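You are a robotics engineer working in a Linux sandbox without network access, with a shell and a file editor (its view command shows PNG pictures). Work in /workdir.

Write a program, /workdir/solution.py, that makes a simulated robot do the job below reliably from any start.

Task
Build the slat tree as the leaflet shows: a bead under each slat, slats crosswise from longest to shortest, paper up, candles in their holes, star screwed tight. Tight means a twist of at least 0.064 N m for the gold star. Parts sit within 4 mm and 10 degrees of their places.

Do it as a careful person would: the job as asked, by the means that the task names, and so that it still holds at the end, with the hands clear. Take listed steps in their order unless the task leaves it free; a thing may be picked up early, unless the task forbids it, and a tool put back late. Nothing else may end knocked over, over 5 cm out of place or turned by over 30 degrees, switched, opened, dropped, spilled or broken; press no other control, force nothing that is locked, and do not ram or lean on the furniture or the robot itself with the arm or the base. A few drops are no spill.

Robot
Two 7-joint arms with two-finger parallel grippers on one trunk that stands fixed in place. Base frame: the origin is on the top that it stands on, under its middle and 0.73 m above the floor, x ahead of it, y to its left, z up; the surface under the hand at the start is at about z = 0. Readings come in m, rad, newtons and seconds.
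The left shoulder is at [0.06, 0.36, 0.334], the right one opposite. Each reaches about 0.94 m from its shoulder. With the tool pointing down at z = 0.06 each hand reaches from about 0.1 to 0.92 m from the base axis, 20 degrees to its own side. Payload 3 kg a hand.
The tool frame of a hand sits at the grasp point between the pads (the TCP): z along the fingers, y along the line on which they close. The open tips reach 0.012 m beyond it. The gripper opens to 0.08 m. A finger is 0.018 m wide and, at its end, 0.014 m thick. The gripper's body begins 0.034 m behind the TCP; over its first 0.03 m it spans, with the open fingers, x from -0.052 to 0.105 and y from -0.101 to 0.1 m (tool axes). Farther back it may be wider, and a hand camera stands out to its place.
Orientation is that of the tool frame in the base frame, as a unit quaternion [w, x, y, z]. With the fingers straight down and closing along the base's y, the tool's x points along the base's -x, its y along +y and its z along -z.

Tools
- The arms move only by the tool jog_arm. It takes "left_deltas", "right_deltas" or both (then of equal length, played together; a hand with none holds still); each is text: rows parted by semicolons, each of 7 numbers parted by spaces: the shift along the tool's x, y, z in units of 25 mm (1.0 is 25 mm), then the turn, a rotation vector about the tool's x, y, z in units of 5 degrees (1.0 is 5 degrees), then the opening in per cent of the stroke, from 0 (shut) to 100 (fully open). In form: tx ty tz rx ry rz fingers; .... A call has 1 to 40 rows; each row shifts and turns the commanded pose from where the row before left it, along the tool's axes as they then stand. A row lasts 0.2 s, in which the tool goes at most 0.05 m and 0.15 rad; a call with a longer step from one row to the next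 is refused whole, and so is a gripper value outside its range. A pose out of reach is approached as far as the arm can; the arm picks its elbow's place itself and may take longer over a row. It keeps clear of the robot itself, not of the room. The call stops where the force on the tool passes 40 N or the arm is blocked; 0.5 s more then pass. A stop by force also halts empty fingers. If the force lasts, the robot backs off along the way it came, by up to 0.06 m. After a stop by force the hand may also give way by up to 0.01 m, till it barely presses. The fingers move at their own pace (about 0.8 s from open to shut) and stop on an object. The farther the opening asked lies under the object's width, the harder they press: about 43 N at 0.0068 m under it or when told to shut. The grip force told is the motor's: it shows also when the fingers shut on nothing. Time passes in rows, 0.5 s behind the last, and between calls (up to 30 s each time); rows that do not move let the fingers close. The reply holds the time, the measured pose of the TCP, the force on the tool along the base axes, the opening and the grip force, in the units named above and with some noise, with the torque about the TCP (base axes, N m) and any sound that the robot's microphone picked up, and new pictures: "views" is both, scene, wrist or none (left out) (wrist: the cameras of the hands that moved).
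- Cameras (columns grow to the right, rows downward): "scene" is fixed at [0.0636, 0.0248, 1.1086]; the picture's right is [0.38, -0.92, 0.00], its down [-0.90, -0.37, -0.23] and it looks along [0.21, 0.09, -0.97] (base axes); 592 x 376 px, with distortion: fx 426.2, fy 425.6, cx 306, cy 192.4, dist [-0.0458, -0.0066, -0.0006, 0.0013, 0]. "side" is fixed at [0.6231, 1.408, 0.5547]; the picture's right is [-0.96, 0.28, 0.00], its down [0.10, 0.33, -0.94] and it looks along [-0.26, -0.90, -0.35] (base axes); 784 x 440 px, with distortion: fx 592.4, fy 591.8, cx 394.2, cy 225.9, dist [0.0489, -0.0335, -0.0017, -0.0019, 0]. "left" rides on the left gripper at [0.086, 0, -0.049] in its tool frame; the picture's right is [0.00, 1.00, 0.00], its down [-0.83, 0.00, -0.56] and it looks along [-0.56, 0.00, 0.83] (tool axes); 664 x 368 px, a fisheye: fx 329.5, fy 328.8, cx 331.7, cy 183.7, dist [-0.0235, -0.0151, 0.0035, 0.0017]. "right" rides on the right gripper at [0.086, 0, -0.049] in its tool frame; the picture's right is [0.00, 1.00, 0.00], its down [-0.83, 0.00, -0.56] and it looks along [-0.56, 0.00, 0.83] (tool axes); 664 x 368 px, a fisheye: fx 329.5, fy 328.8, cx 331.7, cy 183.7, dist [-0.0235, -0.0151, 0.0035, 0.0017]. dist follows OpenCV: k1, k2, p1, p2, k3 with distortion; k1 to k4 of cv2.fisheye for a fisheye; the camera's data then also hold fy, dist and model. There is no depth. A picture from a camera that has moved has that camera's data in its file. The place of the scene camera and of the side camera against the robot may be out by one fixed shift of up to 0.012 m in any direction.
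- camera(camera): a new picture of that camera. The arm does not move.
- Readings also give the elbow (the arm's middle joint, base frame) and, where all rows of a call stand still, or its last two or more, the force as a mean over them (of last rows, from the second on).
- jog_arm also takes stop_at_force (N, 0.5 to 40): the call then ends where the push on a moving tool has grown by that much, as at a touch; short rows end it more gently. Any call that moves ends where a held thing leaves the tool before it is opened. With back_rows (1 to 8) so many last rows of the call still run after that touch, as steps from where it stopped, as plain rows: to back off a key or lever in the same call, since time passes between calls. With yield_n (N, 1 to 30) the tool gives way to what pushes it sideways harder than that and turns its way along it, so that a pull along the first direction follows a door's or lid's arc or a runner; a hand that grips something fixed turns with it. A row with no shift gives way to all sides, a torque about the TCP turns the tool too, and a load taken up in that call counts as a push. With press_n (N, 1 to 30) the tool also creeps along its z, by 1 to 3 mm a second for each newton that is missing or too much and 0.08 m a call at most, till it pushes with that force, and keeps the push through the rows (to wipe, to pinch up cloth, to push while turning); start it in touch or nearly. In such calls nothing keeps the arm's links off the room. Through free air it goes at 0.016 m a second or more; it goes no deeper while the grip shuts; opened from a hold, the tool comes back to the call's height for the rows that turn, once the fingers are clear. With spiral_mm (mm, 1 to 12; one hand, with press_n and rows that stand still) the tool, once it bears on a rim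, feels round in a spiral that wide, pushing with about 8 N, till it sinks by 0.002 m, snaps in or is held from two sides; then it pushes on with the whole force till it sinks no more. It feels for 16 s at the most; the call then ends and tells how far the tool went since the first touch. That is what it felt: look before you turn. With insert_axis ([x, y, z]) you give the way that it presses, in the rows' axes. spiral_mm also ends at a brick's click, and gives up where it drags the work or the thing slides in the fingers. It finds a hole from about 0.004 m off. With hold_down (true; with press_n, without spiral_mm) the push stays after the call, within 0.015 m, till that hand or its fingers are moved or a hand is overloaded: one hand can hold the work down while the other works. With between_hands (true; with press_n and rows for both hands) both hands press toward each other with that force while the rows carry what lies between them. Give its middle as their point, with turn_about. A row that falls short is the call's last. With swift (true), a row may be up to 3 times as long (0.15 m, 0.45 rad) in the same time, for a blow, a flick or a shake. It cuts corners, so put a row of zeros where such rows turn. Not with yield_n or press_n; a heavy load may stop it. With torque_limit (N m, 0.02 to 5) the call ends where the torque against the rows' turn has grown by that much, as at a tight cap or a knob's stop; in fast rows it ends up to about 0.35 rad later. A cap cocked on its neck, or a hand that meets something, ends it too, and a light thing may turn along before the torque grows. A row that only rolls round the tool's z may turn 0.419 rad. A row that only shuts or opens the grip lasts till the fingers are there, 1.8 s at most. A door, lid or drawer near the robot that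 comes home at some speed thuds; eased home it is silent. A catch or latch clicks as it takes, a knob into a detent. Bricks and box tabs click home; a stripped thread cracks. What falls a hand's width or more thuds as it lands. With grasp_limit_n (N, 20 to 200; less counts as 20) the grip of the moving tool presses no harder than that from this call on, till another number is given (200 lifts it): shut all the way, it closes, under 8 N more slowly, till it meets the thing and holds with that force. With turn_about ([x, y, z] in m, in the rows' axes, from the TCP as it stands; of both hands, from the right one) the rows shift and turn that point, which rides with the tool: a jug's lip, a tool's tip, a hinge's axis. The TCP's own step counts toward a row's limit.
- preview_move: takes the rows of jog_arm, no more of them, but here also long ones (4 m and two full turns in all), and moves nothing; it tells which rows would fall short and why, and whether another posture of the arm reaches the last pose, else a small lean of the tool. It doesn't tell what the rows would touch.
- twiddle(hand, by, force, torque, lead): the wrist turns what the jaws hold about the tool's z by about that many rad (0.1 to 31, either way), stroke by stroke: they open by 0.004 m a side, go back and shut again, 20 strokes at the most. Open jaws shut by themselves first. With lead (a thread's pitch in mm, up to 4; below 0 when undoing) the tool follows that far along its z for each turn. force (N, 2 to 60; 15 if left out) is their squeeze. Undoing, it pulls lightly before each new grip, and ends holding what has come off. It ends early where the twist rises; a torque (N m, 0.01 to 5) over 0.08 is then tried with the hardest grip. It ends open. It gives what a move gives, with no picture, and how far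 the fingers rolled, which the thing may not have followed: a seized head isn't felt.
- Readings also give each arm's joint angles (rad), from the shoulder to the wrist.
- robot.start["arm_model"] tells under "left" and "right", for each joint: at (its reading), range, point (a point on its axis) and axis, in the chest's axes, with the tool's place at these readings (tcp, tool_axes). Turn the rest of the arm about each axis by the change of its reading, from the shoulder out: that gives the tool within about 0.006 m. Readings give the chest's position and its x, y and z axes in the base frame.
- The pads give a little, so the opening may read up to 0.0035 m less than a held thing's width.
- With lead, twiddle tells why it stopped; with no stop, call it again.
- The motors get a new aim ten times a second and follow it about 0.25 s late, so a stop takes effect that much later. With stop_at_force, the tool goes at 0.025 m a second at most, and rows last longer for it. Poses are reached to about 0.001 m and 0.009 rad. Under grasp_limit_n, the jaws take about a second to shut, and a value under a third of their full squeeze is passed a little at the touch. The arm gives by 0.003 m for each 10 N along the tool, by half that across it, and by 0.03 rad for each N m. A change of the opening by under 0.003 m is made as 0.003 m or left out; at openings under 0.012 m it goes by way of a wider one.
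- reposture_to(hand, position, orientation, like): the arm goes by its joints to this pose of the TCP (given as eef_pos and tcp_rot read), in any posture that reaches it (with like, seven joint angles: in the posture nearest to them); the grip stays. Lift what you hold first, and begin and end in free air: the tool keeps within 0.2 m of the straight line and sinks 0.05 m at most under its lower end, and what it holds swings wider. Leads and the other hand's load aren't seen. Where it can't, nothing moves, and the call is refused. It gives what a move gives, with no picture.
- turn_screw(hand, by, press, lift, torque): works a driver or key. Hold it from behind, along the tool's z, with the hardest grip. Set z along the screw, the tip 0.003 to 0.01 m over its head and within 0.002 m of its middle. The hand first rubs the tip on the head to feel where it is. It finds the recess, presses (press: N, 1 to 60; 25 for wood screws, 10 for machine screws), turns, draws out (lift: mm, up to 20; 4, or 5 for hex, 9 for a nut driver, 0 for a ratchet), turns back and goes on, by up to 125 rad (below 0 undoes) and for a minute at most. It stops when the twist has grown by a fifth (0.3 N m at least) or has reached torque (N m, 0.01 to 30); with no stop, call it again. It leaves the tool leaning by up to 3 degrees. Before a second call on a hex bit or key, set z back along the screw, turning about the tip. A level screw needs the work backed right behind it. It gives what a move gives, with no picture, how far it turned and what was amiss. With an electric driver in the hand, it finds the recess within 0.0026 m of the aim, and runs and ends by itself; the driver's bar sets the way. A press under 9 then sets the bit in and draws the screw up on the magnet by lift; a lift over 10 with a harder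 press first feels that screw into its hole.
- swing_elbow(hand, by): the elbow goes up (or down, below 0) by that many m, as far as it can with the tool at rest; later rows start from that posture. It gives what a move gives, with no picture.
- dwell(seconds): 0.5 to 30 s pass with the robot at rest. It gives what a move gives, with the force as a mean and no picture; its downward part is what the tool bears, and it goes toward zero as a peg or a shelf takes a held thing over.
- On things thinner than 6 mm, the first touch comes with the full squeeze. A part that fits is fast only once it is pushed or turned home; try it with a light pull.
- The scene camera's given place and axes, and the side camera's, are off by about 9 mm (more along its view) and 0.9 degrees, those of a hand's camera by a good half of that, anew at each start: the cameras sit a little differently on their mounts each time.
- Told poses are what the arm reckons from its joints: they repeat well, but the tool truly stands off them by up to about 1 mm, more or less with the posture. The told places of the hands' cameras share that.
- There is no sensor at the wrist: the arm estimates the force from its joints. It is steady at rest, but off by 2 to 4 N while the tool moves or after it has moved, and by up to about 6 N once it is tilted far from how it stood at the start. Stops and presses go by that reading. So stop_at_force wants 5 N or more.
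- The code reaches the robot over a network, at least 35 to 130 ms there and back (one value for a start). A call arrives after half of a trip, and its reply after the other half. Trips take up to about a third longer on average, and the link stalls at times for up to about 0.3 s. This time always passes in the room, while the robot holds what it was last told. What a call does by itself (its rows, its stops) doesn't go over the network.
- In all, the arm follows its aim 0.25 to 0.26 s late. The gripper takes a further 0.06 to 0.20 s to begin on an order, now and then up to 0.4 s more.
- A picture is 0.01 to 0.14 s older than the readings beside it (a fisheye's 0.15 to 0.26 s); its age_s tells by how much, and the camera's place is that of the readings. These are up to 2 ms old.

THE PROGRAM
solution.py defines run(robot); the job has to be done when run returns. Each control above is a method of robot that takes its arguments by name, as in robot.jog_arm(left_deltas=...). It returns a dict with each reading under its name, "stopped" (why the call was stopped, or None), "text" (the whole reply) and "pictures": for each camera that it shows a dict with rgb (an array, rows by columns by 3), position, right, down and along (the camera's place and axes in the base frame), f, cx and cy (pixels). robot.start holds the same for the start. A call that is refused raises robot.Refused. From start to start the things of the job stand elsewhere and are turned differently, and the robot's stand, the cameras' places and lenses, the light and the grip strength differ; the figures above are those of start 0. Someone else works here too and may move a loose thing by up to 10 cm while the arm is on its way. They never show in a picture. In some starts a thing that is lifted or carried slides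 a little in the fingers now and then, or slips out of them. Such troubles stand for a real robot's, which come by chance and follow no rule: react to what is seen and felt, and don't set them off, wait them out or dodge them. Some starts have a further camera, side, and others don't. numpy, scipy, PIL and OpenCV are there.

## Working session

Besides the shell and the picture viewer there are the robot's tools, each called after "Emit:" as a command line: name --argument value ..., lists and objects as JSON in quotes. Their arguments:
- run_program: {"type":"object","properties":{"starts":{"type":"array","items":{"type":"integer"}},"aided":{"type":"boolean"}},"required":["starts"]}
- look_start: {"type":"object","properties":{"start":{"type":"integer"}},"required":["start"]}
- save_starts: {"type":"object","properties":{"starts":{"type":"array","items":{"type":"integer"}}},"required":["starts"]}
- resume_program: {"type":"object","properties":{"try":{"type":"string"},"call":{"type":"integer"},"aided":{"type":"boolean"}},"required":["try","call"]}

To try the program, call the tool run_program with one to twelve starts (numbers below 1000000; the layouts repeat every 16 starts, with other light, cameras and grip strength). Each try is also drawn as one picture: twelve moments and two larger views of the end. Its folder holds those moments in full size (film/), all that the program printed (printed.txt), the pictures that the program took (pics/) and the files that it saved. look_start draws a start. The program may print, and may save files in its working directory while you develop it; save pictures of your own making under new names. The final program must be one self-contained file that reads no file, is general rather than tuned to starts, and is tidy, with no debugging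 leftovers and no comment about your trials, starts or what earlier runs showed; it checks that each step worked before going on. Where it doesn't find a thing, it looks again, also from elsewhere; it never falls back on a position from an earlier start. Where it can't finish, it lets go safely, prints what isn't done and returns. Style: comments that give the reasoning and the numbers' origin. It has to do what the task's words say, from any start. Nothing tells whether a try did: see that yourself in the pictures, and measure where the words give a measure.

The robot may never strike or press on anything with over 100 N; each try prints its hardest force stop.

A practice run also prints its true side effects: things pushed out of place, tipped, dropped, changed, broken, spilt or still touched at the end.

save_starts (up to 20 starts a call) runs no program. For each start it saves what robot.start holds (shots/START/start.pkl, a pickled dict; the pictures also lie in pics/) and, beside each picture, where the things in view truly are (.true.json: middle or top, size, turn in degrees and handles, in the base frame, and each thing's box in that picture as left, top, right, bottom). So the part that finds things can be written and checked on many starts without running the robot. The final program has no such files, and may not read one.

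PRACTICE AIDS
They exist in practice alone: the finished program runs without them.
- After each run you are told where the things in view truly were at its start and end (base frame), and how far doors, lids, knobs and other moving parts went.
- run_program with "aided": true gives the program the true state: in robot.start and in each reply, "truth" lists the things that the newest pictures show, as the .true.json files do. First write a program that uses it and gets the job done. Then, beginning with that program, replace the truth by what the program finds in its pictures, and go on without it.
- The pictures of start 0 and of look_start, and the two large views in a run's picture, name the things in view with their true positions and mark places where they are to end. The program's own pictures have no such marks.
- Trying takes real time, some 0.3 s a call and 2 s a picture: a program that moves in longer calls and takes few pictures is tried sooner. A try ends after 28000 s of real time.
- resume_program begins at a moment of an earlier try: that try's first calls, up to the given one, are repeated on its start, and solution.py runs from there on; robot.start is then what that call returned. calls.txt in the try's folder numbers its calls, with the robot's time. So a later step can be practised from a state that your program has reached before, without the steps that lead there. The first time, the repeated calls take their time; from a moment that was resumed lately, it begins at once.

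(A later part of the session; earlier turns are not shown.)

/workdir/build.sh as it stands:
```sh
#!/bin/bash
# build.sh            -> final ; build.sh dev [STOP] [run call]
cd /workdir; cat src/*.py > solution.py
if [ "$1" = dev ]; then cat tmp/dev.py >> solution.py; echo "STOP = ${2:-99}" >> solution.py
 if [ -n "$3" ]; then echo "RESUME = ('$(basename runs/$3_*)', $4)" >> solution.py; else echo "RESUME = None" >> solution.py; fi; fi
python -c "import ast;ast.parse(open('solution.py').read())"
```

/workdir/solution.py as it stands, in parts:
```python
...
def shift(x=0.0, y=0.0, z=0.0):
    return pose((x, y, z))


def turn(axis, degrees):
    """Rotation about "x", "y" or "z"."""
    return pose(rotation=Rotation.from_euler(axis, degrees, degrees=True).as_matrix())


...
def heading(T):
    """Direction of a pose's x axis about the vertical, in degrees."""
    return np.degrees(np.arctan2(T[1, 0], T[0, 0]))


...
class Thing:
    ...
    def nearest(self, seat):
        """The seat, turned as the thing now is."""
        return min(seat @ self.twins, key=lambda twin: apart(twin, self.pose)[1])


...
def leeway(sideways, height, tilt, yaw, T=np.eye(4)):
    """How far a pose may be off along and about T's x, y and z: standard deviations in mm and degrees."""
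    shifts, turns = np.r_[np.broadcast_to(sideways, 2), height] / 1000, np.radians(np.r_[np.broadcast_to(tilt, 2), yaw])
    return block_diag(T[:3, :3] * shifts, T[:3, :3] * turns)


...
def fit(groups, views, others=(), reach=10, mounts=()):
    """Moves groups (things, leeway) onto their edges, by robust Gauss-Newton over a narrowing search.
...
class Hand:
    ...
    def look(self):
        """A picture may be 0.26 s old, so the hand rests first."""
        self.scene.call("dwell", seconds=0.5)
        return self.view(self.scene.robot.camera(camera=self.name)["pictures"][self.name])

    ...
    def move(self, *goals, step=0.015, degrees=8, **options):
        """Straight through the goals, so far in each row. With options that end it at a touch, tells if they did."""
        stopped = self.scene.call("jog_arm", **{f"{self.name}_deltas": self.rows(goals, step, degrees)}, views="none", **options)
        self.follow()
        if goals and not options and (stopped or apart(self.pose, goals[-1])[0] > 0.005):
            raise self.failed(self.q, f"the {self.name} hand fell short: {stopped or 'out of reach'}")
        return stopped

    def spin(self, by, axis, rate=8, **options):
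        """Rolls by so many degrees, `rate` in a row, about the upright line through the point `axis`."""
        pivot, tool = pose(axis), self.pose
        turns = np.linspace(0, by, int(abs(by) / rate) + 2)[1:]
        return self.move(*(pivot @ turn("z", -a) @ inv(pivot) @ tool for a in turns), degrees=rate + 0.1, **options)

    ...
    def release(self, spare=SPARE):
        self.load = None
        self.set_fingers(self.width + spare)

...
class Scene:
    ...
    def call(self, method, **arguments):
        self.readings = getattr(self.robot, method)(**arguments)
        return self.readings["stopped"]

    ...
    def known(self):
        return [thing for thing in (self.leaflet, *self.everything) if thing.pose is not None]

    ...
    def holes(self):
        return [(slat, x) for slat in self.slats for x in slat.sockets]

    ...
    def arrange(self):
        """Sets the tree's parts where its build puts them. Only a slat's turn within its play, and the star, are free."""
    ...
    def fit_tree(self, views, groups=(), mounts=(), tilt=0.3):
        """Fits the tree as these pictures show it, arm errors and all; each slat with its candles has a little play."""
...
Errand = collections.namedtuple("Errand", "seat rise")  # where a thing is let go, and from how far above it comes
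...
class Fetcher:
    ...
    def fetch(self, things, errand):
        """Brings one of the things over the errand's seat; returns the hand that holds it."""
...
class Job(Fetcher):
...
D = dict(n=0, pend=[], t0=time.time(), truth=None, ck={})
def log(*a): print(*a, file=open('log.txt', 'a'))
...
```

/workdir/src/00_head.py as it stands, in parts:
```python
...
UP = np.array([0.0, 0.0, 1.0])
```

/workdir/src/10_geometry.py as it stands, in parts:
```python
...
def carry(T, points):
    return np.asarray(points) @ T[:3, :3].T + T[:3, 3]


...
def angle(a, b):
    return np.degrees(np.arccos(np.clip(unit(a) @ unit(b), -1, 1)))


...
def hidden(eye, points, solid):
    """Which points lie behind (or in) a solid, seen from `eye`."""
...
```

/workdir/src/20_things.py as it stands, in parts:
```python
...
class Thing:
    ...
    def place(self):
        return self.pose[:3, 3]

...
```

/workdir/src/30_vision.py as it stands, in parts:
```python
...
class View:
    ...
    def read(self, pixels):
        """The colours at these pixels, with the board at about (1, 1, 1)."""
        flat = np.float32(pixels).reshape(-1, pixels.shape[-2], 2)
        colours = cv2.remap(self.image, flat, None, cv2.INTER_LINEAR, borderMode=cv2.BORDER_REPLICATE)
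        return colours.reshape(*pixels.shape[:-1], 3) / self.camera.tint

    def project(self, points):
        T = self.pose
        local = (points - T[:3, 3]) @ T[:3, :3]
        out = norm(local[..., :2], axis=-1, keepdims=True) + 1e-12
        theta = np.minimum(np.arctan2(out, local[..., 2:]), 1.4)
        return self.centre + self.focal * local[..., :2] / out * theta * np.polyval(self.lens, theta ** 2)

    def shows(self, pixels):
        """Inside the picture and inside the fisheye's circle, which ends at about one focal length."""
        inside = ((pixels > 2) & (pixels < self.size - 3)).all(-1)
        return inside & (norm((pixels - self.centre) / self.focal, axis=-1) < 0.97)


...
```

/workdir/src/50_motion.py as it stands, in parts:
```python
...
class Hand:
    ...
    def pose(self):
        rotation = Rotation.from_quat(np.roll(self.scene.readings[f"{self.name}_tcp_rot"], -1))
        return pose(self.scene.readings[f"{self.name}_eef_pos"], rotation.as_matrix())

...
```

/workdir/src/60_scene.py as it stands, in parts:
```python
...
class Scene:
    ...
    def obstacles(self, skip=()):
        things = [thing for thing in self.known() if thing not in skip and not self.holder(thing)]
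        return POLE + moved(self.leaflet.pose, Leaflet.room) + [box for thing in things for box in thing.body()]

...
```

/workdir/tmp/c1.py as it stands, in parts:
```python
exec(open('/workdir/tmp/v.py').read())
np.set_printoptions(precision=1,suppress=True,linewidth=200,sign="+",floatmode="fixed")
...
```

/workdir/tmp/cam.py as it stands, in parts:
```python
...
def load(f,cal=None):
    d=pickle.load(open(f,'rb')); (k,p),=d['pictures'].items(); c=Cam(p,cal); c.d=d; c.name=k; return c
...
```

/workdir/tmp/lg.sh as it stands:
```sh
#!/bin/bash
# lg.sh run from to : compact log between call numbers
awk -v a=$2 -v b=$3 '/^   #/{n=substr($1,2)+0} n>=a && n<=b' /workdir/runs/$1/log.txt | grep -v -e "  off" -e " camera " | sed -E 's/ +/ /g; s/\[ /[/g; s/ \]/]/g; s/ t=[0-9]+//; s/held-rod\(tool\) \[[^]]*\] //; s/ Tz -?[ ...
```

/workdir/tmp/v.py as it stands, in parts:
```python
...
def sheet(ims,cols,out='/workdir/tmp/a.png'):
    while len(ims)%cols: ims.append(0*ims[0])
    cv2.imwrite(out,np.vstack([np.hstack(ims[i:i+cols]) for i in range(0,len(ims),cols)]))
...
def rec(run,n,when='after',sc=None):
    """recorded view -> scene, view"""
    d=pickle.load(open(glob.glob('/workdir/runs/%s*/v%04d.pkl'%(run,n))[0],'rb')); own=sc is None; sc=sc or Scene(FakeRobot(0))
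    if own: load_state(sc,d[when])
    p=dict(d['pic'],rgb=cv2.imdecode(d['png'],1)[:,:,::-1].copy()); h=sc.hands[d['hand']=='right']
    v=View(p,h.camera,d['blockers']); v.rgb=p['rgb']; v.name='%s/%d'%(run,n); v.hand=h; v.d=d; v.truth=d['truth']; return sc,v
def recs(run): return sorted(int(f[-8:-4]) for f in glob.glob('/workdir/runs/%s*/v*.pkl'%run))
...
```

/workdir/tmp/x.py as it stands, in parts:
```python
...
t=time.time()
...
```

```bash
cd /workdir && cat > tmp/q1.py <<'EOF'
import pickle,glob
for run,n in (('032_start16',592),('032_start24',654),('032_start29',521),('032_start29',434),('032_start19',445)):
    d=pickle.load(open('/workdir/runs/%s/v%04d.pkl'%(run,n),'rb')); print(run,n)
    for x in d['truth']:
        if x['centre'][2]>.05 and ('candle' in x['name'] or x['size'][0]>.16): print('  ',x['name'][-12:],x['centre'],x['size'][0],x['tilt'],x['foot_top_z'])
EOF
python tmp/q1.py; grep -n -i "candle" runs/027_start0/log.txt | grep ERR | tail -8
```

```text
032_start16 592
   st tree slat [0.359, 0.23, 0.066] 0.23 0 [0.06, 0.072]
   ng tree slat [0.359, 0.23, 0.093] 0.2 0 [0.086, 0.099]
   ng tree slat [0.359, 0.23, 0.12] 0.17 0 [0.113, 0.126]
   n peg candle [0.359, 0.126, 0.094] 0.011 5 [0.069, 0.119]
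   n peg candle [0.358, 0.332, 0.094] 0.011 2 [0.069, 0.118]
   n peg candle [0.272, 0.229, 0.12] 0.011 1 [0.095, 0.144]
032_start24 654
   st tree slat [0.336, 0.266, 0.066] 0.23 0 [0.06, 0.072]
   ng tree slat [0.336, 0.266, 0.093] 0.2 0 [0.087, 0.099]
   ng tree slat [0.336, 0.266, 0.119] 0.17 0 [0.113, 0.125]
   n peg candle [0.336, 0.369, 0.094] 0.011 3 [0.069, 0.119]
   n peg candle [0.334, 0.161, 0.093] 0.011 8 [0.068, 0.119]
   n peg candle [0.248, 0.265, 0.121] 0.011 2 [0.096, 0.146]
   n peg candle [0.424, 0.266, 0.121] 0.011 2 [0.096, 0.146]
032_start29 521
   st tree slat [0.359, 0.181, 0.066] 0.23 0 [0.06, 0.072]
   ng tree slat [0.359, 0.18, 0.093] 0.2 0 [0.087, 0.099]
   ng tree slat [0.359, 0.181, 0.119] 0.17 0 [0.113, 0.126]
   n peg candle [0.362, 0.284, 0.086] 0.011 5 [0.061, 0.111]
   n peg candle [0.397, -0.33, 0.523] 0.011 21 [0.498, 0.549]
032_start29 434
   st tree slat [0.359, 0.18, 0.066] 0.23 0 [0.06, 0.072]
   ng tree slat [0.359, 0.18, 0.093] 0.2 0 [0.087, 0.099]
   ng tree slat [0.358, 0.18, 0.119] 0.17 0 [0.113, 0.126]
   n peg candle [0.359, 0.283, 0.093] 0.011 7 [0.068, 0.118]
032_start19 445
   st tree slat [0.359, -0.02, 0.066] 0.23 0 [0.06, 0.072]
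   ng tree slat [0.359, -0.02, 0.093] 0.2 0 [0.087, 0.099]
   ng tree slat [0.359, -0.02, 0.119] 0.17 0 [0.113, 0.126]
   n peg candle [0.358, -0.123, 0.094] 0.011 3 [0.069, 0.119]
   n peg candle [0.36, 0.083, 0.094] 0.011 2 [0.069, 0.118]
908:     fit candle True 0.79/0.73 [401.9  25.7   7.9] h89.8 ERR [-0.8 -1.1 -1.7] tilt 4/0
915:     fit candle True 0.97/0.74 [359.1 129.3  90.4] h134.4 ERR [-0.9  0.9 -0.1] tilt 2/0
918:     fit candle True 0.87/0.80 [357.8 126.6  78.1] h134.5 ERR [-1.1  0.7 -0.4] tilt 0/2
924:     fit candle True 0.95/0.86 [358.4 127.1  68.6] h134.4 ERR [-0.5 -0.5 -0.9] tilt 1/1
930:     fit candle True 0.77/0.75 [401.6 -17.3   8.1] h94.8 ERR [-1.1 -1.6 -1.5] tilt 5/0
939:     fit candle True 0.84/0.79 [275.3 229.8 118.6] h29.6 ERR [ 2.4 -0.4 -0.9] tilt 3/0
942:     fit candle True 0.96/0.73 [273.3 229.7 105.3] h29.1 ERR [ 2.9 -0.2 -0.2] tilt 1/2
948:     fit candle True 0.94/0.85 [272.8 230.5  94.9] h29.1 ERR [ 1.1 -0.6 -1.6] tilt 1/3
```

```bash
cd /workdir && for r in 013 014 015; do echo == $r; grep -i "candle" runs/${r}_start0/log.txt | tail -12 | cut -c1-170; done; python - <<'EOF'
import pickle,glob
for f in sorted(glob.glob('/workdir/runs/032_start29/v0[45]*.pkl')):
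    d=pickle.load(open(f,'rb'))
    if 430<d['n']<530:
      print(d['n'],[(x['centre'],x['tilt']) for x in d['truth'] if 'candle' in x['name'] and x['centre'][1]>.25 and x['centre'][2]<.11],[(x['tilt'],x['yaw']) for x in d['truth'] if x['size'][0]>.22],end='; ')
EOF
```

```text
== 013
candle right n 0 pick 2.00 (0.00) put 2.79 yaw 60 90 lean 22 [ 0.6934  0.3634  0.2006  2.4527  0.0859 -0.0464 -0.2661] 0.2s
== 014
== 015
434 [([0.359, 0.283, 0.093], 7)] [(0, -91.0)]; 438 [([0.359, 0.283, 0.093], 7)] [(0, -91.0)]; 445 [([0.359, 0.283, 0.093], 7)] [(0, -91.0)]; 448 [([0.359, 0.283, 0.093], 7)] [(0, -91.0)]; 451 [([0.359, 0.282, 0.099], 6)] [(3, -91.0)]; 455 [([0.359, 0.283, 0.093], 7)] [(0, -91.0)]; 459 [([0.359, 0.283, 0.093], 7)] [(0, -91.0)]; 462 [([0.359, 0.282, 0.099], 7)] [(3, -91.0)]; 466 [([0.358, 0.283, 0.093], 7)] [(0, -91.0)]; 469 [([0.358, 0.283, 0.093], 7)] [(0, -91.0)]; 472 [([0.358, 0.282, 0.099], 7)] [(3, -90.0)]; 476 [([0.358, 0.284, 0.094], 7)] [(0, -91.0)]; 479 [([0.358, 0.284, 0.094], 7)] [(0, -91.0)]; 482 [([0.357, 0.282, 0.099], 6)] [(3, -90.0)]; 487 [([0.358, 0.283, 0.093], 7)] [(0, -90.0)]; 490 [([0.358, 0.283, 0.093], 7)] [(0, -90.0)]; 493 [([0.358, 0.283, 0.093], 7)] [(0, -90.0)]; 496 [([0.358, 0.283, 0.093], 7)] [(0, -90.0)]; 501 [([0.358, 0.283, 0.093], 7)] [(0, -90.0)]; 504 [([0.358, 0.283, 0.093], 7)] [(0, -90.0)]; 508 [([0.358, 0.283, 0.093], 7)] [(0, -90.0)]; 511 [([0.358, 0.283, 0.093], 7)] [(0, -90.0)]; 515 [([0.361, 0.286, 0.076], 11)] [(7, -90.0)]; 521 [([0.362, 0.284, 0.086], 5)] [(0, -91.0)]; 524 [([0.362, 0.284, 0.086], 5)] [(0, -91.0)]; 527 [([0.362, 0.284, 0.086], 5)] [(0, -91.0)]; 
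```

```bash
cd /workdir && cat > tmp/q1.py <<'EOF'
exec(open('/workdir/tmp/v.py').read())
out=[]
for run in ('032_start16','032_start29','032_start24'):
  for n in recs(run):
    if n>330 and run!='032_start29' or n>450: break
    sc,v=rec(run,n)
    for s in sc.slats[:3]:
      if s.pose is None: continue
      for x in s.sockets:
        p=carry(s.pose,(x,0,.006)); eye=v.pose[:3,3]; px=v.project(p[None])
        if v.shows(px)[0] and 20<px[0,1]<345 and not hidden(eye,p[None]+.002*UP,v.blockers+sc.obstacles([s]))[0]:
            out.append((norm(p-eye),angle(eye-p,s.pose[:3,2]),run,n,px[0],s.place[2],v.rgb))
ims=[]
for lo,hi in ((0,15),(15,30),(30,45),(45,60)):
  for d,a,run,n,px,z,rgb in sorted([o for o in out if lo<=o[1]<hi],key=lambda o:o[0])[:6]:
    w=int(330*.013/d*2)+2; im=cv2.resize(cv2.getRectSubPix(rgb[:,:,::-1].copy(),(w,w),tuple(map(float,px))),(190,190),interpolation=cv2.INTER_CUBIC)
    im=np.uint8(255*(im/255.)**.6); cv2.putText(im,'%s/%d a%.0f z%.0f'%(run[-2:],n,a,z*1000),(3,14),0,.45,(0,255,255)); ims.append(im)
sheet(ims,6)
EOF
python tmp/q1.py
```

```text
(no output)
```

View /workdir/tmp/a.png

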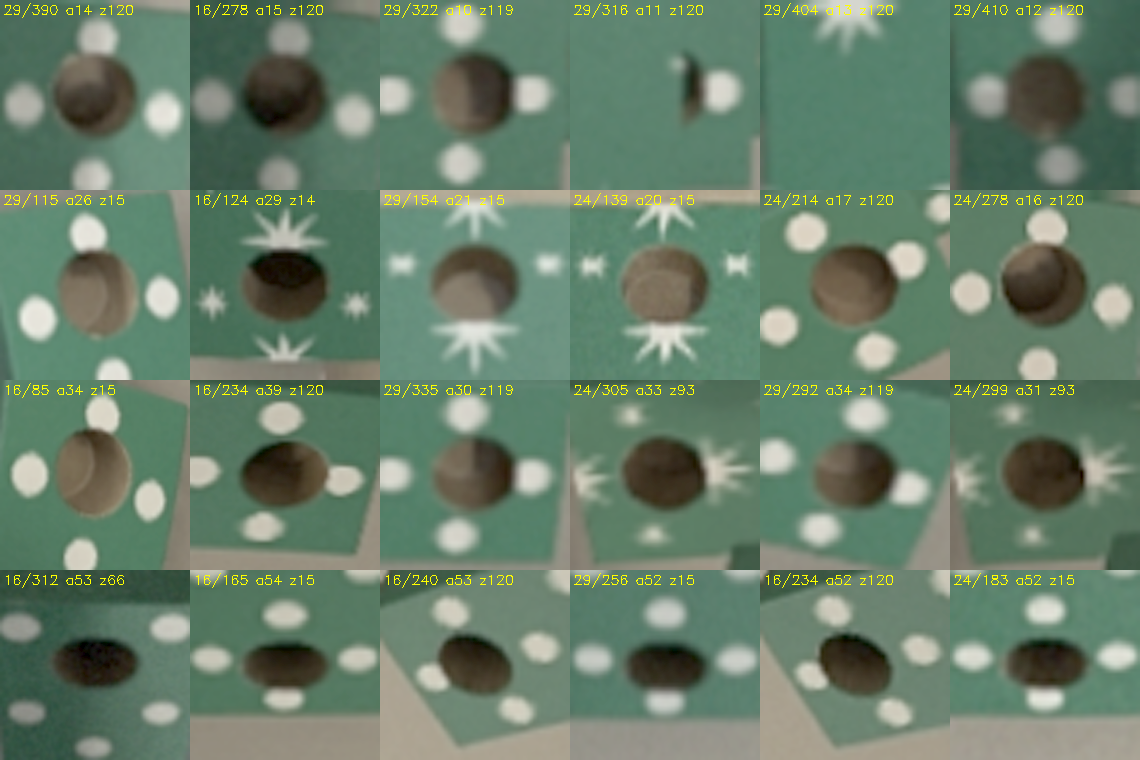

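```bash
cd /workdir
tmp/lg.sh 032_start29 506 521; for r in 013 014 015; do echo == $r; tail -32 runs/${r}_start0/log.txt | cut -c1-200; done | head -90
```

```text
 #506 repo r [365.2 -7.1 341.4] F [3.1 1.4 -0.7] gap 10.1 
 #509 repo r [328. -27.9 343.4] F [1.4 -1.8 -0.9] gap 10.1 
 tree 8 0.86/1.35 [359.7 180.9 9.2] h-0.3 tilt 0.06 grip [10.2 -0.9 33.3]
 fit rack True 0.75/4.96 [405.7 -84.4 9.] h90.1 
 fit star True 0.83/5.96 [193.6 -125.9 20.] h139.1 
 fit candle True 0.81/3.51 [405.5 -190.2 7.5] h89.1 ERR [1.4 -84.5 -2.] tilt 1/0
 fit candle True 0.68/3.11 [404.9 -147.9 7.9] h92.2 ERR [1.3 -42.2 -1.6] tilt 1/0
 fit candle True 0.73/3.05 [405.3 -106.4 8.1] h89.1 ERR [1.5 -0.3 -1.4] tilt 0/0
 fit candle True 0.73/4.48 [404.4 -64.6 8.8] h93.7 ERR [1. -0.4 -0.7] tilt 1/0
 fit candle True 0.84/4.08 [360.4 282.5 69.3] h-90.8 ERR [0.3 0.8 0.7] tilt 6/7
 surveyed 115s missing [] 12 0
STEP 12 0 call 511 real 1680 cpu 161
 #512 repo r [277.3 73.5 419.6] F [0.8 0.9 -2.1] gap 10.1 
 #513 repo r [361. 285.7 127.5] F [-1.3 -0.2 2.2] gap 10.1 
 fit candle True 0.36/0.57 0.34/0.71 0.46/0.24 0.42/0.80 0.55/0.22 0.36/0.57 0.43/0.45 0.31/0.67..15 [359.6 267. 100.4] h-135.0 ERR [-2.3 -14.1 11.9] 
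 TROUBLE the tree isn't where it was
 #516 repo r [421.1 -36.1 420.2] F [2.5 0. 0.2] gap 10.1 
 #517 repo r [399.2 -329.8 540.] F [2.3 0.4 0.] gap 9.8 
 #518 repo l [300.5 604.8 400.9] F [-1.5 -2.1 0.4] gap 43.1 
 #519 repo l [350. 379.9 343.1] F [-1.9 -1.4 -1.3] gap 43.1 
== 013
   l down t=336.3 at [ 260.9 -192.8   22.3] err [ 0.7 -0.2 -0.2] 0.23 F [0.4, -1.1, 0.1] T [0.25, 0.1, -0.08] gap 0.0444  
   l take True t=337.5 at [ 260.8 -192.8   22. ]  F [0.5, -0.8, 0.1] T [0.26, 0.1, -0.08] gap 0.0292  
   l lift t=339.1 at [ 259.9 -192.4   82.9] err [-0.3  0.2  0.4] 0.27 F [0.2, -1.2, -0.7] T [0.11, 0.0, 0.03] gap 0.0292  
   l over t=344.1 at [359.1 221.2 261.7] err [-0.1 -0.5  0.2] 0.16 F [0.7, -1.4, 0.3] T [0.11, 0.17, 0.15] gap 0.0292  
   l thread t=350.4 at [359.  222.2 196.1] err [-0.2  0.5 -0.4] 0.23 F [0.8, -0.5, 1.5] T [-0.01, 0.16, 0.07] gap 0.0292  
   l release t=351.4 at [359.  222.3 196.3]  F [1.7, -0.8, 0.7] T [0.0, 0.23, 0.07] gap 0.0444  
bead left n 0 pick 1.10 (0.00) put 2.85 yaw -105 -105 lean 0 [ 0.7049  0.3015  0.4047  2.4828 -0.3072  0.397  -0.4549] 0.5s
bead right n 0 pick 1.30 (0.00) put 2.35 yaw 45 15 lean 0 [ 0.4807  0.051   0.4818  2.874  -0.107   0.2236  0.281 ] 0.4s
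   r hover t=364.6 at [251.  -67.4  82.8] err [-0.4  0.2  0.3] 0.26 F [1.8, -0.7, -0.4] T [0.09, 0.11, 0.0] gap 0.0437  
   r down t=368.7 at [251.4 -67.3  22.1] err [-0.   0.3 -0.4] 0.12 F [1.1, -0.5, 1.2] T [0.07, 0.08, 0.07] gap 0.0437  
   r take True t=370.4 at [251.5 -67.3  22.2]  F [1.1, -0.3, 1.1] T [0.06, 0.08, 0.07] gap 0.0287  
   r lift t=372.0 at [251.2 -68.1  82.6] err [-0.2 -0.5  0.1] 0.18 F [0.7, -0.4, -0.4] T [-0.07, -0.02, 0.02] gap 0.0287  
   r over t=376.7 at [361.3 230.3 260.2] err [0.2 0.1 0.2] 0.31 F [-0.1, -0.2, 3.2] T [0.05, -0.07, 0.14] gap 0.0287  
   r thread t=381.2 at [361.4 230.4 196.5] err [0.3 0.2 0. ] 0.24 F [1.0, -1.1, 1.6] T [0.13, 0.08, 0.04] gap 0.0287  
   r release t=382.1 at [361.4 230.4 196.7]  F [0.7, -0.4, 1.6] T [0.1, 0.0, -0.02] gap 0.0439  
80 mm slat left n 0 pick 1.21 (0.00) put 2.51 yaw -48 0 lean 0 [-0.6079  0.3469  0.249   2.3785 -0.2008  0.4336 -1.0285] 0.3s
   l hover t=396.7 at [535.3 524.9  83.2] err [-0.1 -0.2  0.7] 0.10 F [0.1, -0.7, 0.0] T [-0.19, 0.22, -0.03] gap 0.0444  
   l down t=400.8 at [535.2 525.1  22.4] err [-0.2  0.  -0.1] 0.10 F [0.8, -0.7, 0.9] T [0.05, 0.2, -0.04] gap 0.0444  
   l take True t=402.0 at [535.1 525.2  22.4]  F [0.4, -0.7, 1.2] T [0.03, 0.17, -0.03] gap 0.0292  
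   l lift t=403.6 at [534.7 524.7  81.7] err [-0.7 -0.4 -0.8] 0.05 F [0.2, -2.3, 0.2] T [0.16, 0.06, -0.1] gap 0.0292  
   l over t=409.1 at [366.8 229.4 262.1] err [-0.4 -0.3  0.6] 0.36 F [1.4, -1.4, 0.7] T [0.13, 0.4, 0.01] gap 0.0292  
   l thread t=414.8 at [366.7 230.1 211.2] err [-0.5  0.4 -0.3] 0.26 F [0.8, -1.3, 0.2] T [0.11, 0.22, 0.22] gap 0.0292  
   l release t=415.9 at [366.7 230.1 211.2]  F [1.2, -1.7, -0.2] T [0.13, 0.19, 0.2] gap 0.0444  
built
candle right n 0 pick 2.00 (0.00) put 2.79 yaw 60 90 lean 22 [ 0.6934  0.3634  0.2006  2.4527  0.0859 -0.0464 -0.2661] 0.2s
   r hover t=429.4 at [403.3  68.8 104.8] err [ 0.2  0.4 -0.3] 0.26 F [0.3, -0.5, 0.3] T [0.0, -0.05, -0.06] gap 0.0218  
   r down t=433.6 at [402.7  68.2  45.1] err [-0.4 -0.2 -0. ] 0.35 F [0.6, -0.1, -0.5] T [0.05, 0.01, 0.01] gap 0.0218  
   r take True t=434.8 at [402.8  68.3  45.8]  F [0.7, 0.2, -0.4] T [-0.04, 0.03, 0.0] gap 0.0099  
   r lift t=436.1 at [403.4  68.1 104.4] err [ 0.3 -0.3 -0.7] 0.32 F [2.0, -0.6, 1.1] T [-0.06, 0.23, 0.06] gap 0.0099  
   r z t=441.4 at [359.8 127.7 127.6] err [ 0.6 -0.1 -0. ] 0.16 F [2.2, -0.4, 0.0] T [0.11, 0.3, 0.06] gap 0.0099  
   r z t=443.4 at [358.9 127.5 115.9] err [-0.3 -0.3  0.3] 0.16 F [1.5, 0.5, 0.4] T [-0.04, 0.15, 0.03] gap 0.0099  
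   r z t=445.3 at [358.4 128.8 109.9] err [-0.8  1.  -0.7] 0.34 F [1.8, 0.2, 0.2] T [0.07, 0.15, 0.05] gap 0.0099  
== 014
   r z 2 t=448.6 at [360.  128.7 110.4] err [0.8 0.9 0.8] 0.08 F [1.2, 0.0, 1.3] T [0.04, 0.11, 0.05] gap 0.0099  
   r z -2 t=450.3 at [358.8 126.7 105.4] err [-0.4 -1.1 -0.2] 0.31 F [1.9, -0.3, 1.5] T [0.1, 0.15, 0.08] gap 0.0099  
   r z -5 t=451.8 at [359.6 127.2 102.4] err [ 0.4 -0.6 -0.2] 0.48 F [2.0, -2.8, 1.7] T [-0.13, 0.15, 0.12] gap 0.0099  
   r z -8 t=453.3 at [359.1 128.  100.4] err [-0.1  0.2  0.8] 0.40 F [1.4, -2.0, 1.9] T [-0.13, 0.19, 0.09] gap 0.0099  
   r z -11 t=454.8 at [359.1 128.6  97.2] err [-0.1  0.8  0.6] 0.33 F [1.6, -1.2, 2.6] T [-0.18, 0.15, 0.06] gap 0.0099  
   r z -14 t=456.2 at [358.9 128.6  93.4] err [-0.3  0.8 -0.2] 0.55 F [1.0, 0.6, 3.9] T [-0.1, 0.21, 0.09] gap 0.0099  
   r pre 1 0 t=458.9 at [360.3 127.4 111.1] err [ 1.1 -0.4  1.5] 0.29 F [1.5, 2.6, -0.2] T [-0.09, 0.24, 0.24] gap 0.0099  
   r   in  t=462.0 at [360.9 127.2 104.1] err [ 1.7 -0.6  0.5] 0.51 F [2.2, 0.7, 1.2] T [-0.13, 0.21, 0.23] gap 0.0099  
   r pre -1 0 t=464.9 at [358.6 128.1 110. ] err [-0.6  0.3  0.4] 0.46 F [3.1, -0.3, 0.3] T [0.06, 0.23, 0.05] gap 0.0099  
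   r   in  t=468.0 at [358.1 127.8 104. ] err [-1.1 -0.   0.4] 0.40 F [2.0, 0.1, 1.9] T [-0.01, 0.19, 0.03] gap 0.0099  
   r pre 0 1 t=470.7 at [359.5 129.4 110. ] err [0.3 1.6 0.4] 0.16 F [1.0, 1.0, 0.9] T [-0.12, -0.02, -0.03] gap 0.0099  
   r   in  t=473.8 at [359.1 129.5 103.3] err [-0.1  1.7 -0.3] 0.10 F [0.7, 0.4, 2.3] T [-0.13, -0.09, 0.03] gap 0.0099  
   r pre 0 -1 t=476.2 at [358.7 127.  109.3] err [-0.5 -0.8 -0.3] 0.31 F [1.2, 0.7, 1.3] T [-0.1, 0.0, 0.03] gap 0.0099  
   r   in  t=479.2 at [359.  127.3 103.5] err [-0.2 -0.5 -0.1] 0.50 F [1.0, 0.9, 2.6] T [-0.17, -0.01, 0.1] gap 0.0099  
   r pre 2 0 t=481.6 at [360.9 127.5 109.5] err [ 1.7 -0.3 -0.1] 0.26 F [-0.2, 0.2, 1.7] T [0.01, -0.05, -0.03] gap 0.0099  
   r   in  t=484.8 at [361.2 127.8 103.4] err [ 2.  -0.  -0.2] 0.16 F [0.6, 1.1, 1.2] T [-0.08, -0.04, 0.02] gap 0.0099  
   r pre -2 0 t=487.2 at [357.7 127.8 108.6] err [-1.5 -0.  -1. ] 0.16 F [1.0, 0.1, 0.3] T [0.01, 0.09, 0.02] gap 0.0099  
   r   in  t=490.2 at [356.8 127.2 103.9] err [-2.4 -0.6  0.3] 0.16 F [1.1, 0.1, 1.5] T [0.01, 0.11, 0.1] gap 0.0099  
   r pre 0 2 t=492.6 at [358.8 129.5 109.4] err [-0.4  1.7 -0.2] 0.32 F [0.3, -0.7, 1.0] T [0.02, 0.01, 0.01] gap 0.0099  
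   r   in  t=495.6 at [359.4 129.8 104. ] err [0.2 2.  0.4] 0.29 F [1.0, -0.9, 1.5] T [0.07, 0.1, 0.01] gap 0.0099  
   r pre 0 -2 t=498.0 at [359.4 126.3 110.2] err [ 0.2 -1.5  0.6] 0.39 F [1.8, -0.4, 1.1] T [-0.03, 0.15, 0.09] gap 0.0099  
   r   in  t=501.2 at [358.9 126.2 103.8] err [-0.3 -1.6  0.2] 0.10 F [1.7, 2.8, 1.1] T [-0.07, 0.12, 0.04] gap 0.0099  
== 015
[[-0.  -0.4 -0.3 -0.  -0.1 -0. ]
 [ 0.9 -0.4 -0.  -0.2 -0.4  0.2]
 [-0.1  0.2  0.1  0.1  0.1  0.1]
 [-0.2 -0.1 -0.5  0.1 -0.2  0.7]
 [-0.   0.9 -0.   0.4  0.1 -0.2]
 [-0.5  0.6 -0.3 -0.2  0.2  0.6]]
slow
[[ 0.1  0.3 -0.2  0.1  0.2  1.2]
 [-0.2  0.4  0.6 -0.   0.5 -0.1]
 [ 0.3 -0.5 -0.1  0.2 -0.3  0.5]
 [-0.2  1.1  0.2  0.5 -0.6 -0.1]
 [ 0.2 -0.1 -0.8  0.1  0.   0.8]
 [-0.3  1.2 -0.3  0.7 -0.7  0.4]]
f
[[ 0.4  0.3 -0.2 -0.4 -0.5  0.6]
 [-0.3  0.3 -0.1  0.5 -0.8 -0.2]
 [ 0.3  0.  -0.4 -0.1 -0.3  0.2]
 [-0.2  0.3 -0.1 -0.3  0.3  0.6]
 [ 0.3  0.4  0.2 -0.7 -0.3 -0.7]
 [-0.3  0.4 -0.3 -0.1 -0.2  0.1]]
star left n 0 pick 2.69 (0.60) put 2.69 yaw -111 -111 lean 8 [ 0.6904  0.752   0.1639  1.5932 -0.2089  0.9468 -0.9732] 0.1s
star right n 0 pick 3.06 (0.60) put 3.06 yaw -111 -111 lean 8 [ 0.933   0.3912 -0.4442  2.3194  0.6394  0.5297  1.8798] 0.1s
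   l hover t=543.4 at [ 518.1 -126.4   86.1] err [ 0.3 -0.1  0. ] 0.32 F [1.0, 0.2, 0.3] T [-0.16, 0.16, 0.03] gap 0.0364  
   l down t=547.5 at [ 512.5 -124.2   26.6] err [-0.1  0.2  0.3] 0.34 F [0.1, -0.3, -0.2] T [-0.02, 0.14, 0.13] gap 0.0364  
   l take True t=548.7 at [ 512.7 -124.1   26.6]  F [0.0, -0.7, 0.8] T [0.0, 0.13, 0.17] gap 0.0207  
   l lift t=550.1 at [ 517.3 -125.4   85.8] err [-0.5  0.9 -0.3] 0.20 F [1.0, -1.1, 0.2] T [0.05, 0.31, 0.05] gap 0.0207  
meeting 2.1869254186634617 [0.43 0.   0.38] [ 1.0309 -0.3695 -0.2166  2.5781  0.7458  0.2342 -1.0061] [ 0.4516 -0.2042 -0.1081  2.0835  0.7659  1.4185 -0.2817] 0
   l meet t=556.2 at [430.1   0.1 379.5] err [ 0.1  0.1 -0.5] 0.39 F [0.0, -0.7, 0.0] T [0.06, -0.07, 0.15] gap 0.0207  
   r meet t=559.5 at [466.6 -74.8 457.6] err [0.2 0.8 0.5] 0.16 F [2.0, -0.3, 1.3] T [0.09, 0.03, 0.03] gap 0.0248  
every row is in reach
   r near t=564.1 at [453.6 -50.8 427.2]  F [2.9, 0.0, 1.2] T [0.09, 0.19, 0.12] gap 0.0248  
   r at t=567.1 at [445.8 -30.8 406.6] err [ 0.5  0.4 -0.1] 0.43 F [3.4, -0.5, 0.8] T [0.13, 0.17, 0.16] gap 0.0248  
```

```bash
cd /workdir && cat > tmp/x1.py <<'EOF'
def tlog(sc,hand,slat,x,tag):
    sc.call('dwell',seconds=1.0); F=np.array(sc.readings[hand.name+'_force']); v=hand.look()
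    p=carry(slat.pose,(x,0,.02)); C=[t for t in D['truth'] if 'candle' in t['name'] and norm(np.array(t['centre'])-p)<.035]
    S=[t for t in D['truth'] if 'slat' in t['name'] and abs(t['size'][0]-slat.length)<.005]
    log('X',tag,'F',F,'held z %.1f'%(1000*(inv(slat.pose)@hand.pose@hand.grip)[2,3]),[(t['centre'],t['tilt'],t['foot_top_z'][0]) for t in C],[(t['centre'],t['tilt'],t['yaw'],t['foot_top_z']) for t in S])
def exper(job):
    sc=job.scene
    for k,(slat,x) in enumerate(sc.holes()[:4]):
        hand=job.fetch(sc.candles,Errand(slat.pose@shift(x,0,.001),.025)); c=hand.load; high=hand.pose
        aim=lambda z:c.nearest(pose(carry(slat.pose,(x,0,z)))@turn('z',heading(c.pose)))@inv(hand.grip)
        v=hand.look(); fit([([c],leeway((.3,1.5),.5,.3,.3,hand.pose))],[v],sc.known()); hand.grip=inv(hand.pose)@c.pose; sc.fit_tree([v])
        hand.move(aim(.012)); tlog(sc,hand,slat,x,'%d above'%k)
        hand.move(aim(.004),step=.003); tlog(sc,hand,slat,x,'in')
        if k%2==0:
            for z in (1,-2,-5,-8,-11,-14,-17):
                hand.move(aim(z/1000),step=.002,stop_at_force=8); tlog(sc,hand,slat,x,'push %d'%z)
            hand.move(aim(-.003),step=.002); tlog(sc,hand,slat,x,'back')
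        else:
            hand.move(aim(-.003),step=.002,stop_at_force=8); tlog(sc,hand,slat,x,'push')
            for a in (12,-24,24,-24,12):
                hand.spin(a,c.place,rate=4); tlog(sc,hand,slat,x,'twist %d'%a)
        hand.release(); tlog(sc,hand,slat,x,'open'); hand.move(shift(z=high[2,3]-hand.pose[2,3])@hand.pose); tlog(sc,hand,slat,x,'up')
        sc.lit[slat,x]=c; sc.arrange()
    raise SystemExit
Job.step=exper
EOF
./build.sh dev 99 032_start16 299; sed -i 's/basename runs\/$3_\*/basename runs\/$3*/' build.sh; ./build.sh dev 99 032_start16 299; tail -2 solution.py; cat tmp/x1.py >> solution.py
```

```text
STOP = 99
RESUME = ('032_start16', 299)
```

Emit:
resume_program --try "032_start16" --call 299 --aided true

```text
start 16: the program ran to its end; ended at 819 s after 231 calls; force stops 0; side effects: none; picture: runs/033_start16/film.png
truly, at the start (base frame, m): red spacer bead middle [0.317, 0.059, 0.017], turned -56.0 degrees; longest tree slat middle [0.374, 0.5, 0.015], turned -90.0 degrees; red spacer bead middle [0.173, 0.044, 0.012], turned 54.0 degrees; extra long tree slat middle [0.173, 0.491, 0.013], turned 82.0 degrees; red spacer bead middle [0.389, 0.136, 0.017], turned 84.0 degrees; long tree slat middle [0.439, 0.49, 0.015], turned -90.0 degrees; red spacer bead middle [0.175, 0.149, 0.013], turned -88.0 degrees; medium tree slat middle [0.322, 0.551, 0.015], turned -97.0 degrees; red spacer bead middle [0.25, -0.069, 0.017], turned -70.0 degrees; short tree slat middle [0.265, -0.199, 0.015], turned 127.0 degrees; red spacer bead middle [0.48, 0.111, 0.017], turned -25.0 degrees; shortest tree slat middle [0.53, 0.531, 0.015], turned 132.0 degrees; wooden peg candle middle [0.404, 0.07, 0.034], turned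 -90.0 degrees; wooden peg candle middle [0.404, 0.028, 0.034], turned -90.0 degrees; wooden peg candle middle [0.404, -0.014, 0.034], turned -90.0 degrees; wooden peg candle middle [0.404, -0.056, 0.034], turned -90.0 degrees
truly, at the end (base frame, m): red spacer bead middle [0.358, 0.23, 0.106], turned -79.0 degrees; longest tree slat middle [0.358, 0.23, 0.066], turned -92.0 degrees; red spacer bead middle [0.358, 0.23, 0.16], turned 59.0 degrees; extra long tree slat middle [0.358, 0.23, 0.093], turned 0.0 degrees; long tree slat middle [0.358, 0.231, 0.119], turned -91.0 degrees; red spacer bead middle [0.358, 0.23, 0.133], turned -136.0 degrees; medium tree slat middle [0.358, 0.23, 0.146], turned 179.0 degrees; red spacer bead middle [0.358, 0.23, 0.187], turned -21.0 degrees; short tree slat middle [0.358, 0.23, 0.173], turned -91.0 degrees; red spacer bead middle [0.359, 0.23, 0.079], turned -21.0 degrees; shortest tree slat middle [0.358, 0.23, 0.2], turned 179.0 degrees; wooden peg candle middle [0.355, 0.129, 0.088], turned -54.0 degrees; wooden peg candle middle [0.361, 0.332, 0.089], turned 101.0 degrees; wooden peg candle middle [0.271, 0.23, 0.113], turned 44.0 degrees; wooden peg candle middle [0.444, 0.23, 0.118], turned 125.0 degrees; wooden peg candle middle [0.404, -0.098, 0.034], turned -90.0 degrees
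```

```bash
cd /workdir && grep "^X" runs/033_start16/log.txt | sed -E 's/0\.([0-9]{3})/\1/g; s/ +/ /g' | cut -c1-170
```

```text
X 0 above F [-1.3 1.3 0.6] held z 12.0 [([358, 129, 103], 0, 078)] [([359, 0.23, 066], 0, -91.0, [0.06, 072])]
X in F [ 0.1 -0.1 0.6] held z 4.4 [([357, 129, 095], 1, 0.07)] [([359, 0.23, 066], 0, -91.0, [0.06, 072])]
X push 1 F [ 0.4 -2. 2.2] held z 0.8 [([358, 129, 091], 0, 067)] [([359, 231, 066], 2, -90.0, [056, 077])]
X push -2 F [ 0.1 -2.3 2. ] held z -2.3 [([358, 129, 088], 0, 064)] [([359, 0.23, 067], 4, -90.0, [053, 0.08])]
X push -5 F [-0.2 -2.6 2.1] held z -4.1 [([358, 129, 086], 0, 062)] [([359, 231, 067], 5, -90.0, [051, 082])]
X push -8 F [ 0.5 -2.8 2.2] held z -8.2 [([358, 129, 082], 1, 058)] [([358, 231, 067], 7, -90.0, [048, 086])]
X push -11 F [ 2.6 -1.3 3.5] held z -10.0 [([357, 129, 0.08], 1, 056)] [([358, 231, 067], 7, -90.0, [047, 087])]
X push -14 F [ 1.9 -3. 3.5] held z -13.4 [([358, 0.13, 077], 2, 052)] [([358, 231, 067], 8, -90.0, [046, 089])]
X push -17 F [ 0.6 -1.5 7.4] held z -15.9 [([358, 129, 075], 0, 051)] [([358, 231, 068], 9, -90.0, [044, 091])]
X back F [-0.4 0.7 -1.9] held z -6.5 [([356, 129, 085], 1, 0.06)] [([358, 231, 066], 2, -91.0, [056, 077])]
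X open F [-0.4 1.6 -2.4] held z -6.5 [([356, 0.13, 088], 3, 063)] [([358, 231, 066], 0, -91.0, [0.06, 072])]
X up F [ 0.1 1.7 -2.2] held z 26.1 [([356, 0.13, 088], 3, 063)] [([358, 231, 066], 0, -91.0, [0.06, 072])]
X 1 above F [-0.8 -1.1 0.5] held z 12.1 [([0.36, 333, 103], 1, 078)] [([358, 231, 066], 0, -91.0, [0.06, 072])]
X in F [-1.5 -1.3 0.1] held z 4.3 [([0.36, 332, 095], 0, 071)] [([358, 0.23, 066], 0, -91.0, [0.06, 072])]
X push F [0. 0.5 1.7] held z -3.1 [([0.36, 333, 088], 0, 063)] [([358, 231, 067], 3, -91.0, [054, 079])]
X twist 12 F [-0.8 2.9 0.8] held z -2.9 [([0.36, 332, 088], 0, 064)] [([359, 231, 066], 2, -91.0, [056, 077])]
X twist -24 F [-0.3 -0.3 2.1] held z -3.2 [([361, 332, 088], 0, 063)] [([358, 231, 066], 2, -91.0, [057, 076])]
X twist 24 F [-1. 2.1 2.5] held z -3.3 [([361, 332, 088], 0, 063)] [([359, 0.23, 066], 1, -91.0, [058, 074])]
X twist -24 F [-0.6 -0.7 0.6] held z -3.0 [([0.36, 332, 088], 0, 063)] [([359, 0.23, 066], 1, -91.0, [059, 073])]
X twist 12 F [-0.5 -0.8 0.8] held z -2.7 [([361, 332, 088], 0, 064)] [([358, 0.23, 066], 0, -91.0, [059, 073])]
X open F [-0.7 -1.1 0.4] held z -2.8 [([361, 332, 088], 0, 064)] [([358, 0.23, 066], 0, -91.0, [059, 072])]
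X up F [ 0.7 -0.5 0.1] held z 25.6 [([361, 332, 088], 0, 064)] [([358, 0.23, 066], 0, -91.0, [059, 072])]
X 2 above F [ 1.7 -0.3 1.6] held z 11.7 [([272, 231, 0.13], 0, 105)] [([358, 0.23, 093], 0, 0.0, [087, 099])]
X in F [1.1 0.5 1.9] held z 3.9 [([272, 0.23, 122], 0, 098)] [([358, 0.23, 093], 0, 0.0, [087, 099])]
X push 1 F [0.5 0.4 1. ] held z 0.6 [([272, 231, 119], 0, 094)] [([359, 0.23, 093], 0, -1.0, [086, 0.1])]
X push -2 F [-2. -0.5 3.3] held z -1.0 [([272, 231, 117], 0, 093)] [([359, 231, 093], 2, 0.0, [084, 102])]
X push -5 F [-2.4 -1.3 3.8] held z -4.9 [([272, 231, 113], 0, 089)] [([359, 231, 094], 5, 0.0, [079, 108])]
X push -8 F [-1.2 -1.5 2.9] held z -8.3 [([273, 231, 0.11], 3, 085)] [([359, 231, 094], 7, 0.0, [077, 111])]
X push -11 F [ 1.4 -1.1 4.7] held z -10.5 [([273, 231, 108], 3, 083)] [([359, 231, 094], 7, 0.0, [076, 112])]
X push -14 F [3.5 0.5 6.8] held z -12.5 [([272, 0.23, 105], 2, 081)] [([358, 231, 094], 8, 0.0, [075, 114])]
X push -17 F [ 1. -0.8 9. ] held z -16.6 [([271, 231, 102], 2, 077)] [([358, 0.23, 095], 9, -1.0, [073, 116])]
X back F [-3.2 -1.1 -0.1] held z -6.9 [([272, 0.23, 112], 1, 087)] [([358, 0.23, 093], 1, 0.0, [085, 101])]
X open F [ 0.9 -0.5 1.2] held z -6.1 [([271, 0.23, 112], 1, 087)] [([358, 0.23, 093], 1, 0.0, [085, 101])]
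X up F [ 1.1 -1. -0.3] held z 24.9 [([271, 0.23, 112], 1, 087)] [([358, 0.23, 093], 1, 0.0, [085, 101])]
X 3 above F [-1.4 -0.8 0.9] held z 11.9 [([445, 0.23, 131], 0, 106)] [([358, 0.23, 093], 1, 0.0, [085, 101])]
X in F [-0.8 0.5 0.6] held z 4.1 [([444, 0.23, 123], 0, 099)] [([358, 0.23, 093], 0, 0.0, [086, 099])]
X push F [-0.3 -1.2 1. ] held z -3.5 [([445, 0.23, 115], 0, 091)] [([358, 0.23, 093], 4, 0.0, [081, 106])]
X twist 12 F [-0.8 -1.3 2.3] held z -2.9 [([445, 0.23, 116], 0, 091)] [([358, 0.23, 093], 3, 0.0, [082, 105])]
X twist -24 F [-0.7 -1.1 2.2] held z -3.2 [([445, 0.23, 116], 1, 091)] [([358, 0.23, 093], 3, 0.0, [082, 104])]
X twist 24 F [-2.2 -1.5 1.5] held z -2.7 [([445, 0.23, 116], 0, 092)] [([358, 0.23, 093], 2, 0.0, [083, 103])]
X twist -24 F [-1. -1.1 1.1] held z -3.0 [([445, 0.23, 116], 0, 091)] [([358, 0.23, 093], 2, 0.0, [083, 103])]
X twist 12 F [-1.3 -2.2 0. ] held z -3.8 [([445, 0.23, 115], 0, 091)] [([358, 0.23, 093], 3, 0.0, [083, 104])]
X open F [-1.4 -2.4 -0.3] held z -3.9 [([444, 0.23, 118], 2, 094)] [([358, 0.23, 093], 0, 0.0, [086, 099])]
X up F [-2. -1.6 -1.9] held z 25.4 [([444, 0.23, 118], 2, 094)] [([358, 0.23, 093], 0, 0.0, [086, 099])]
```

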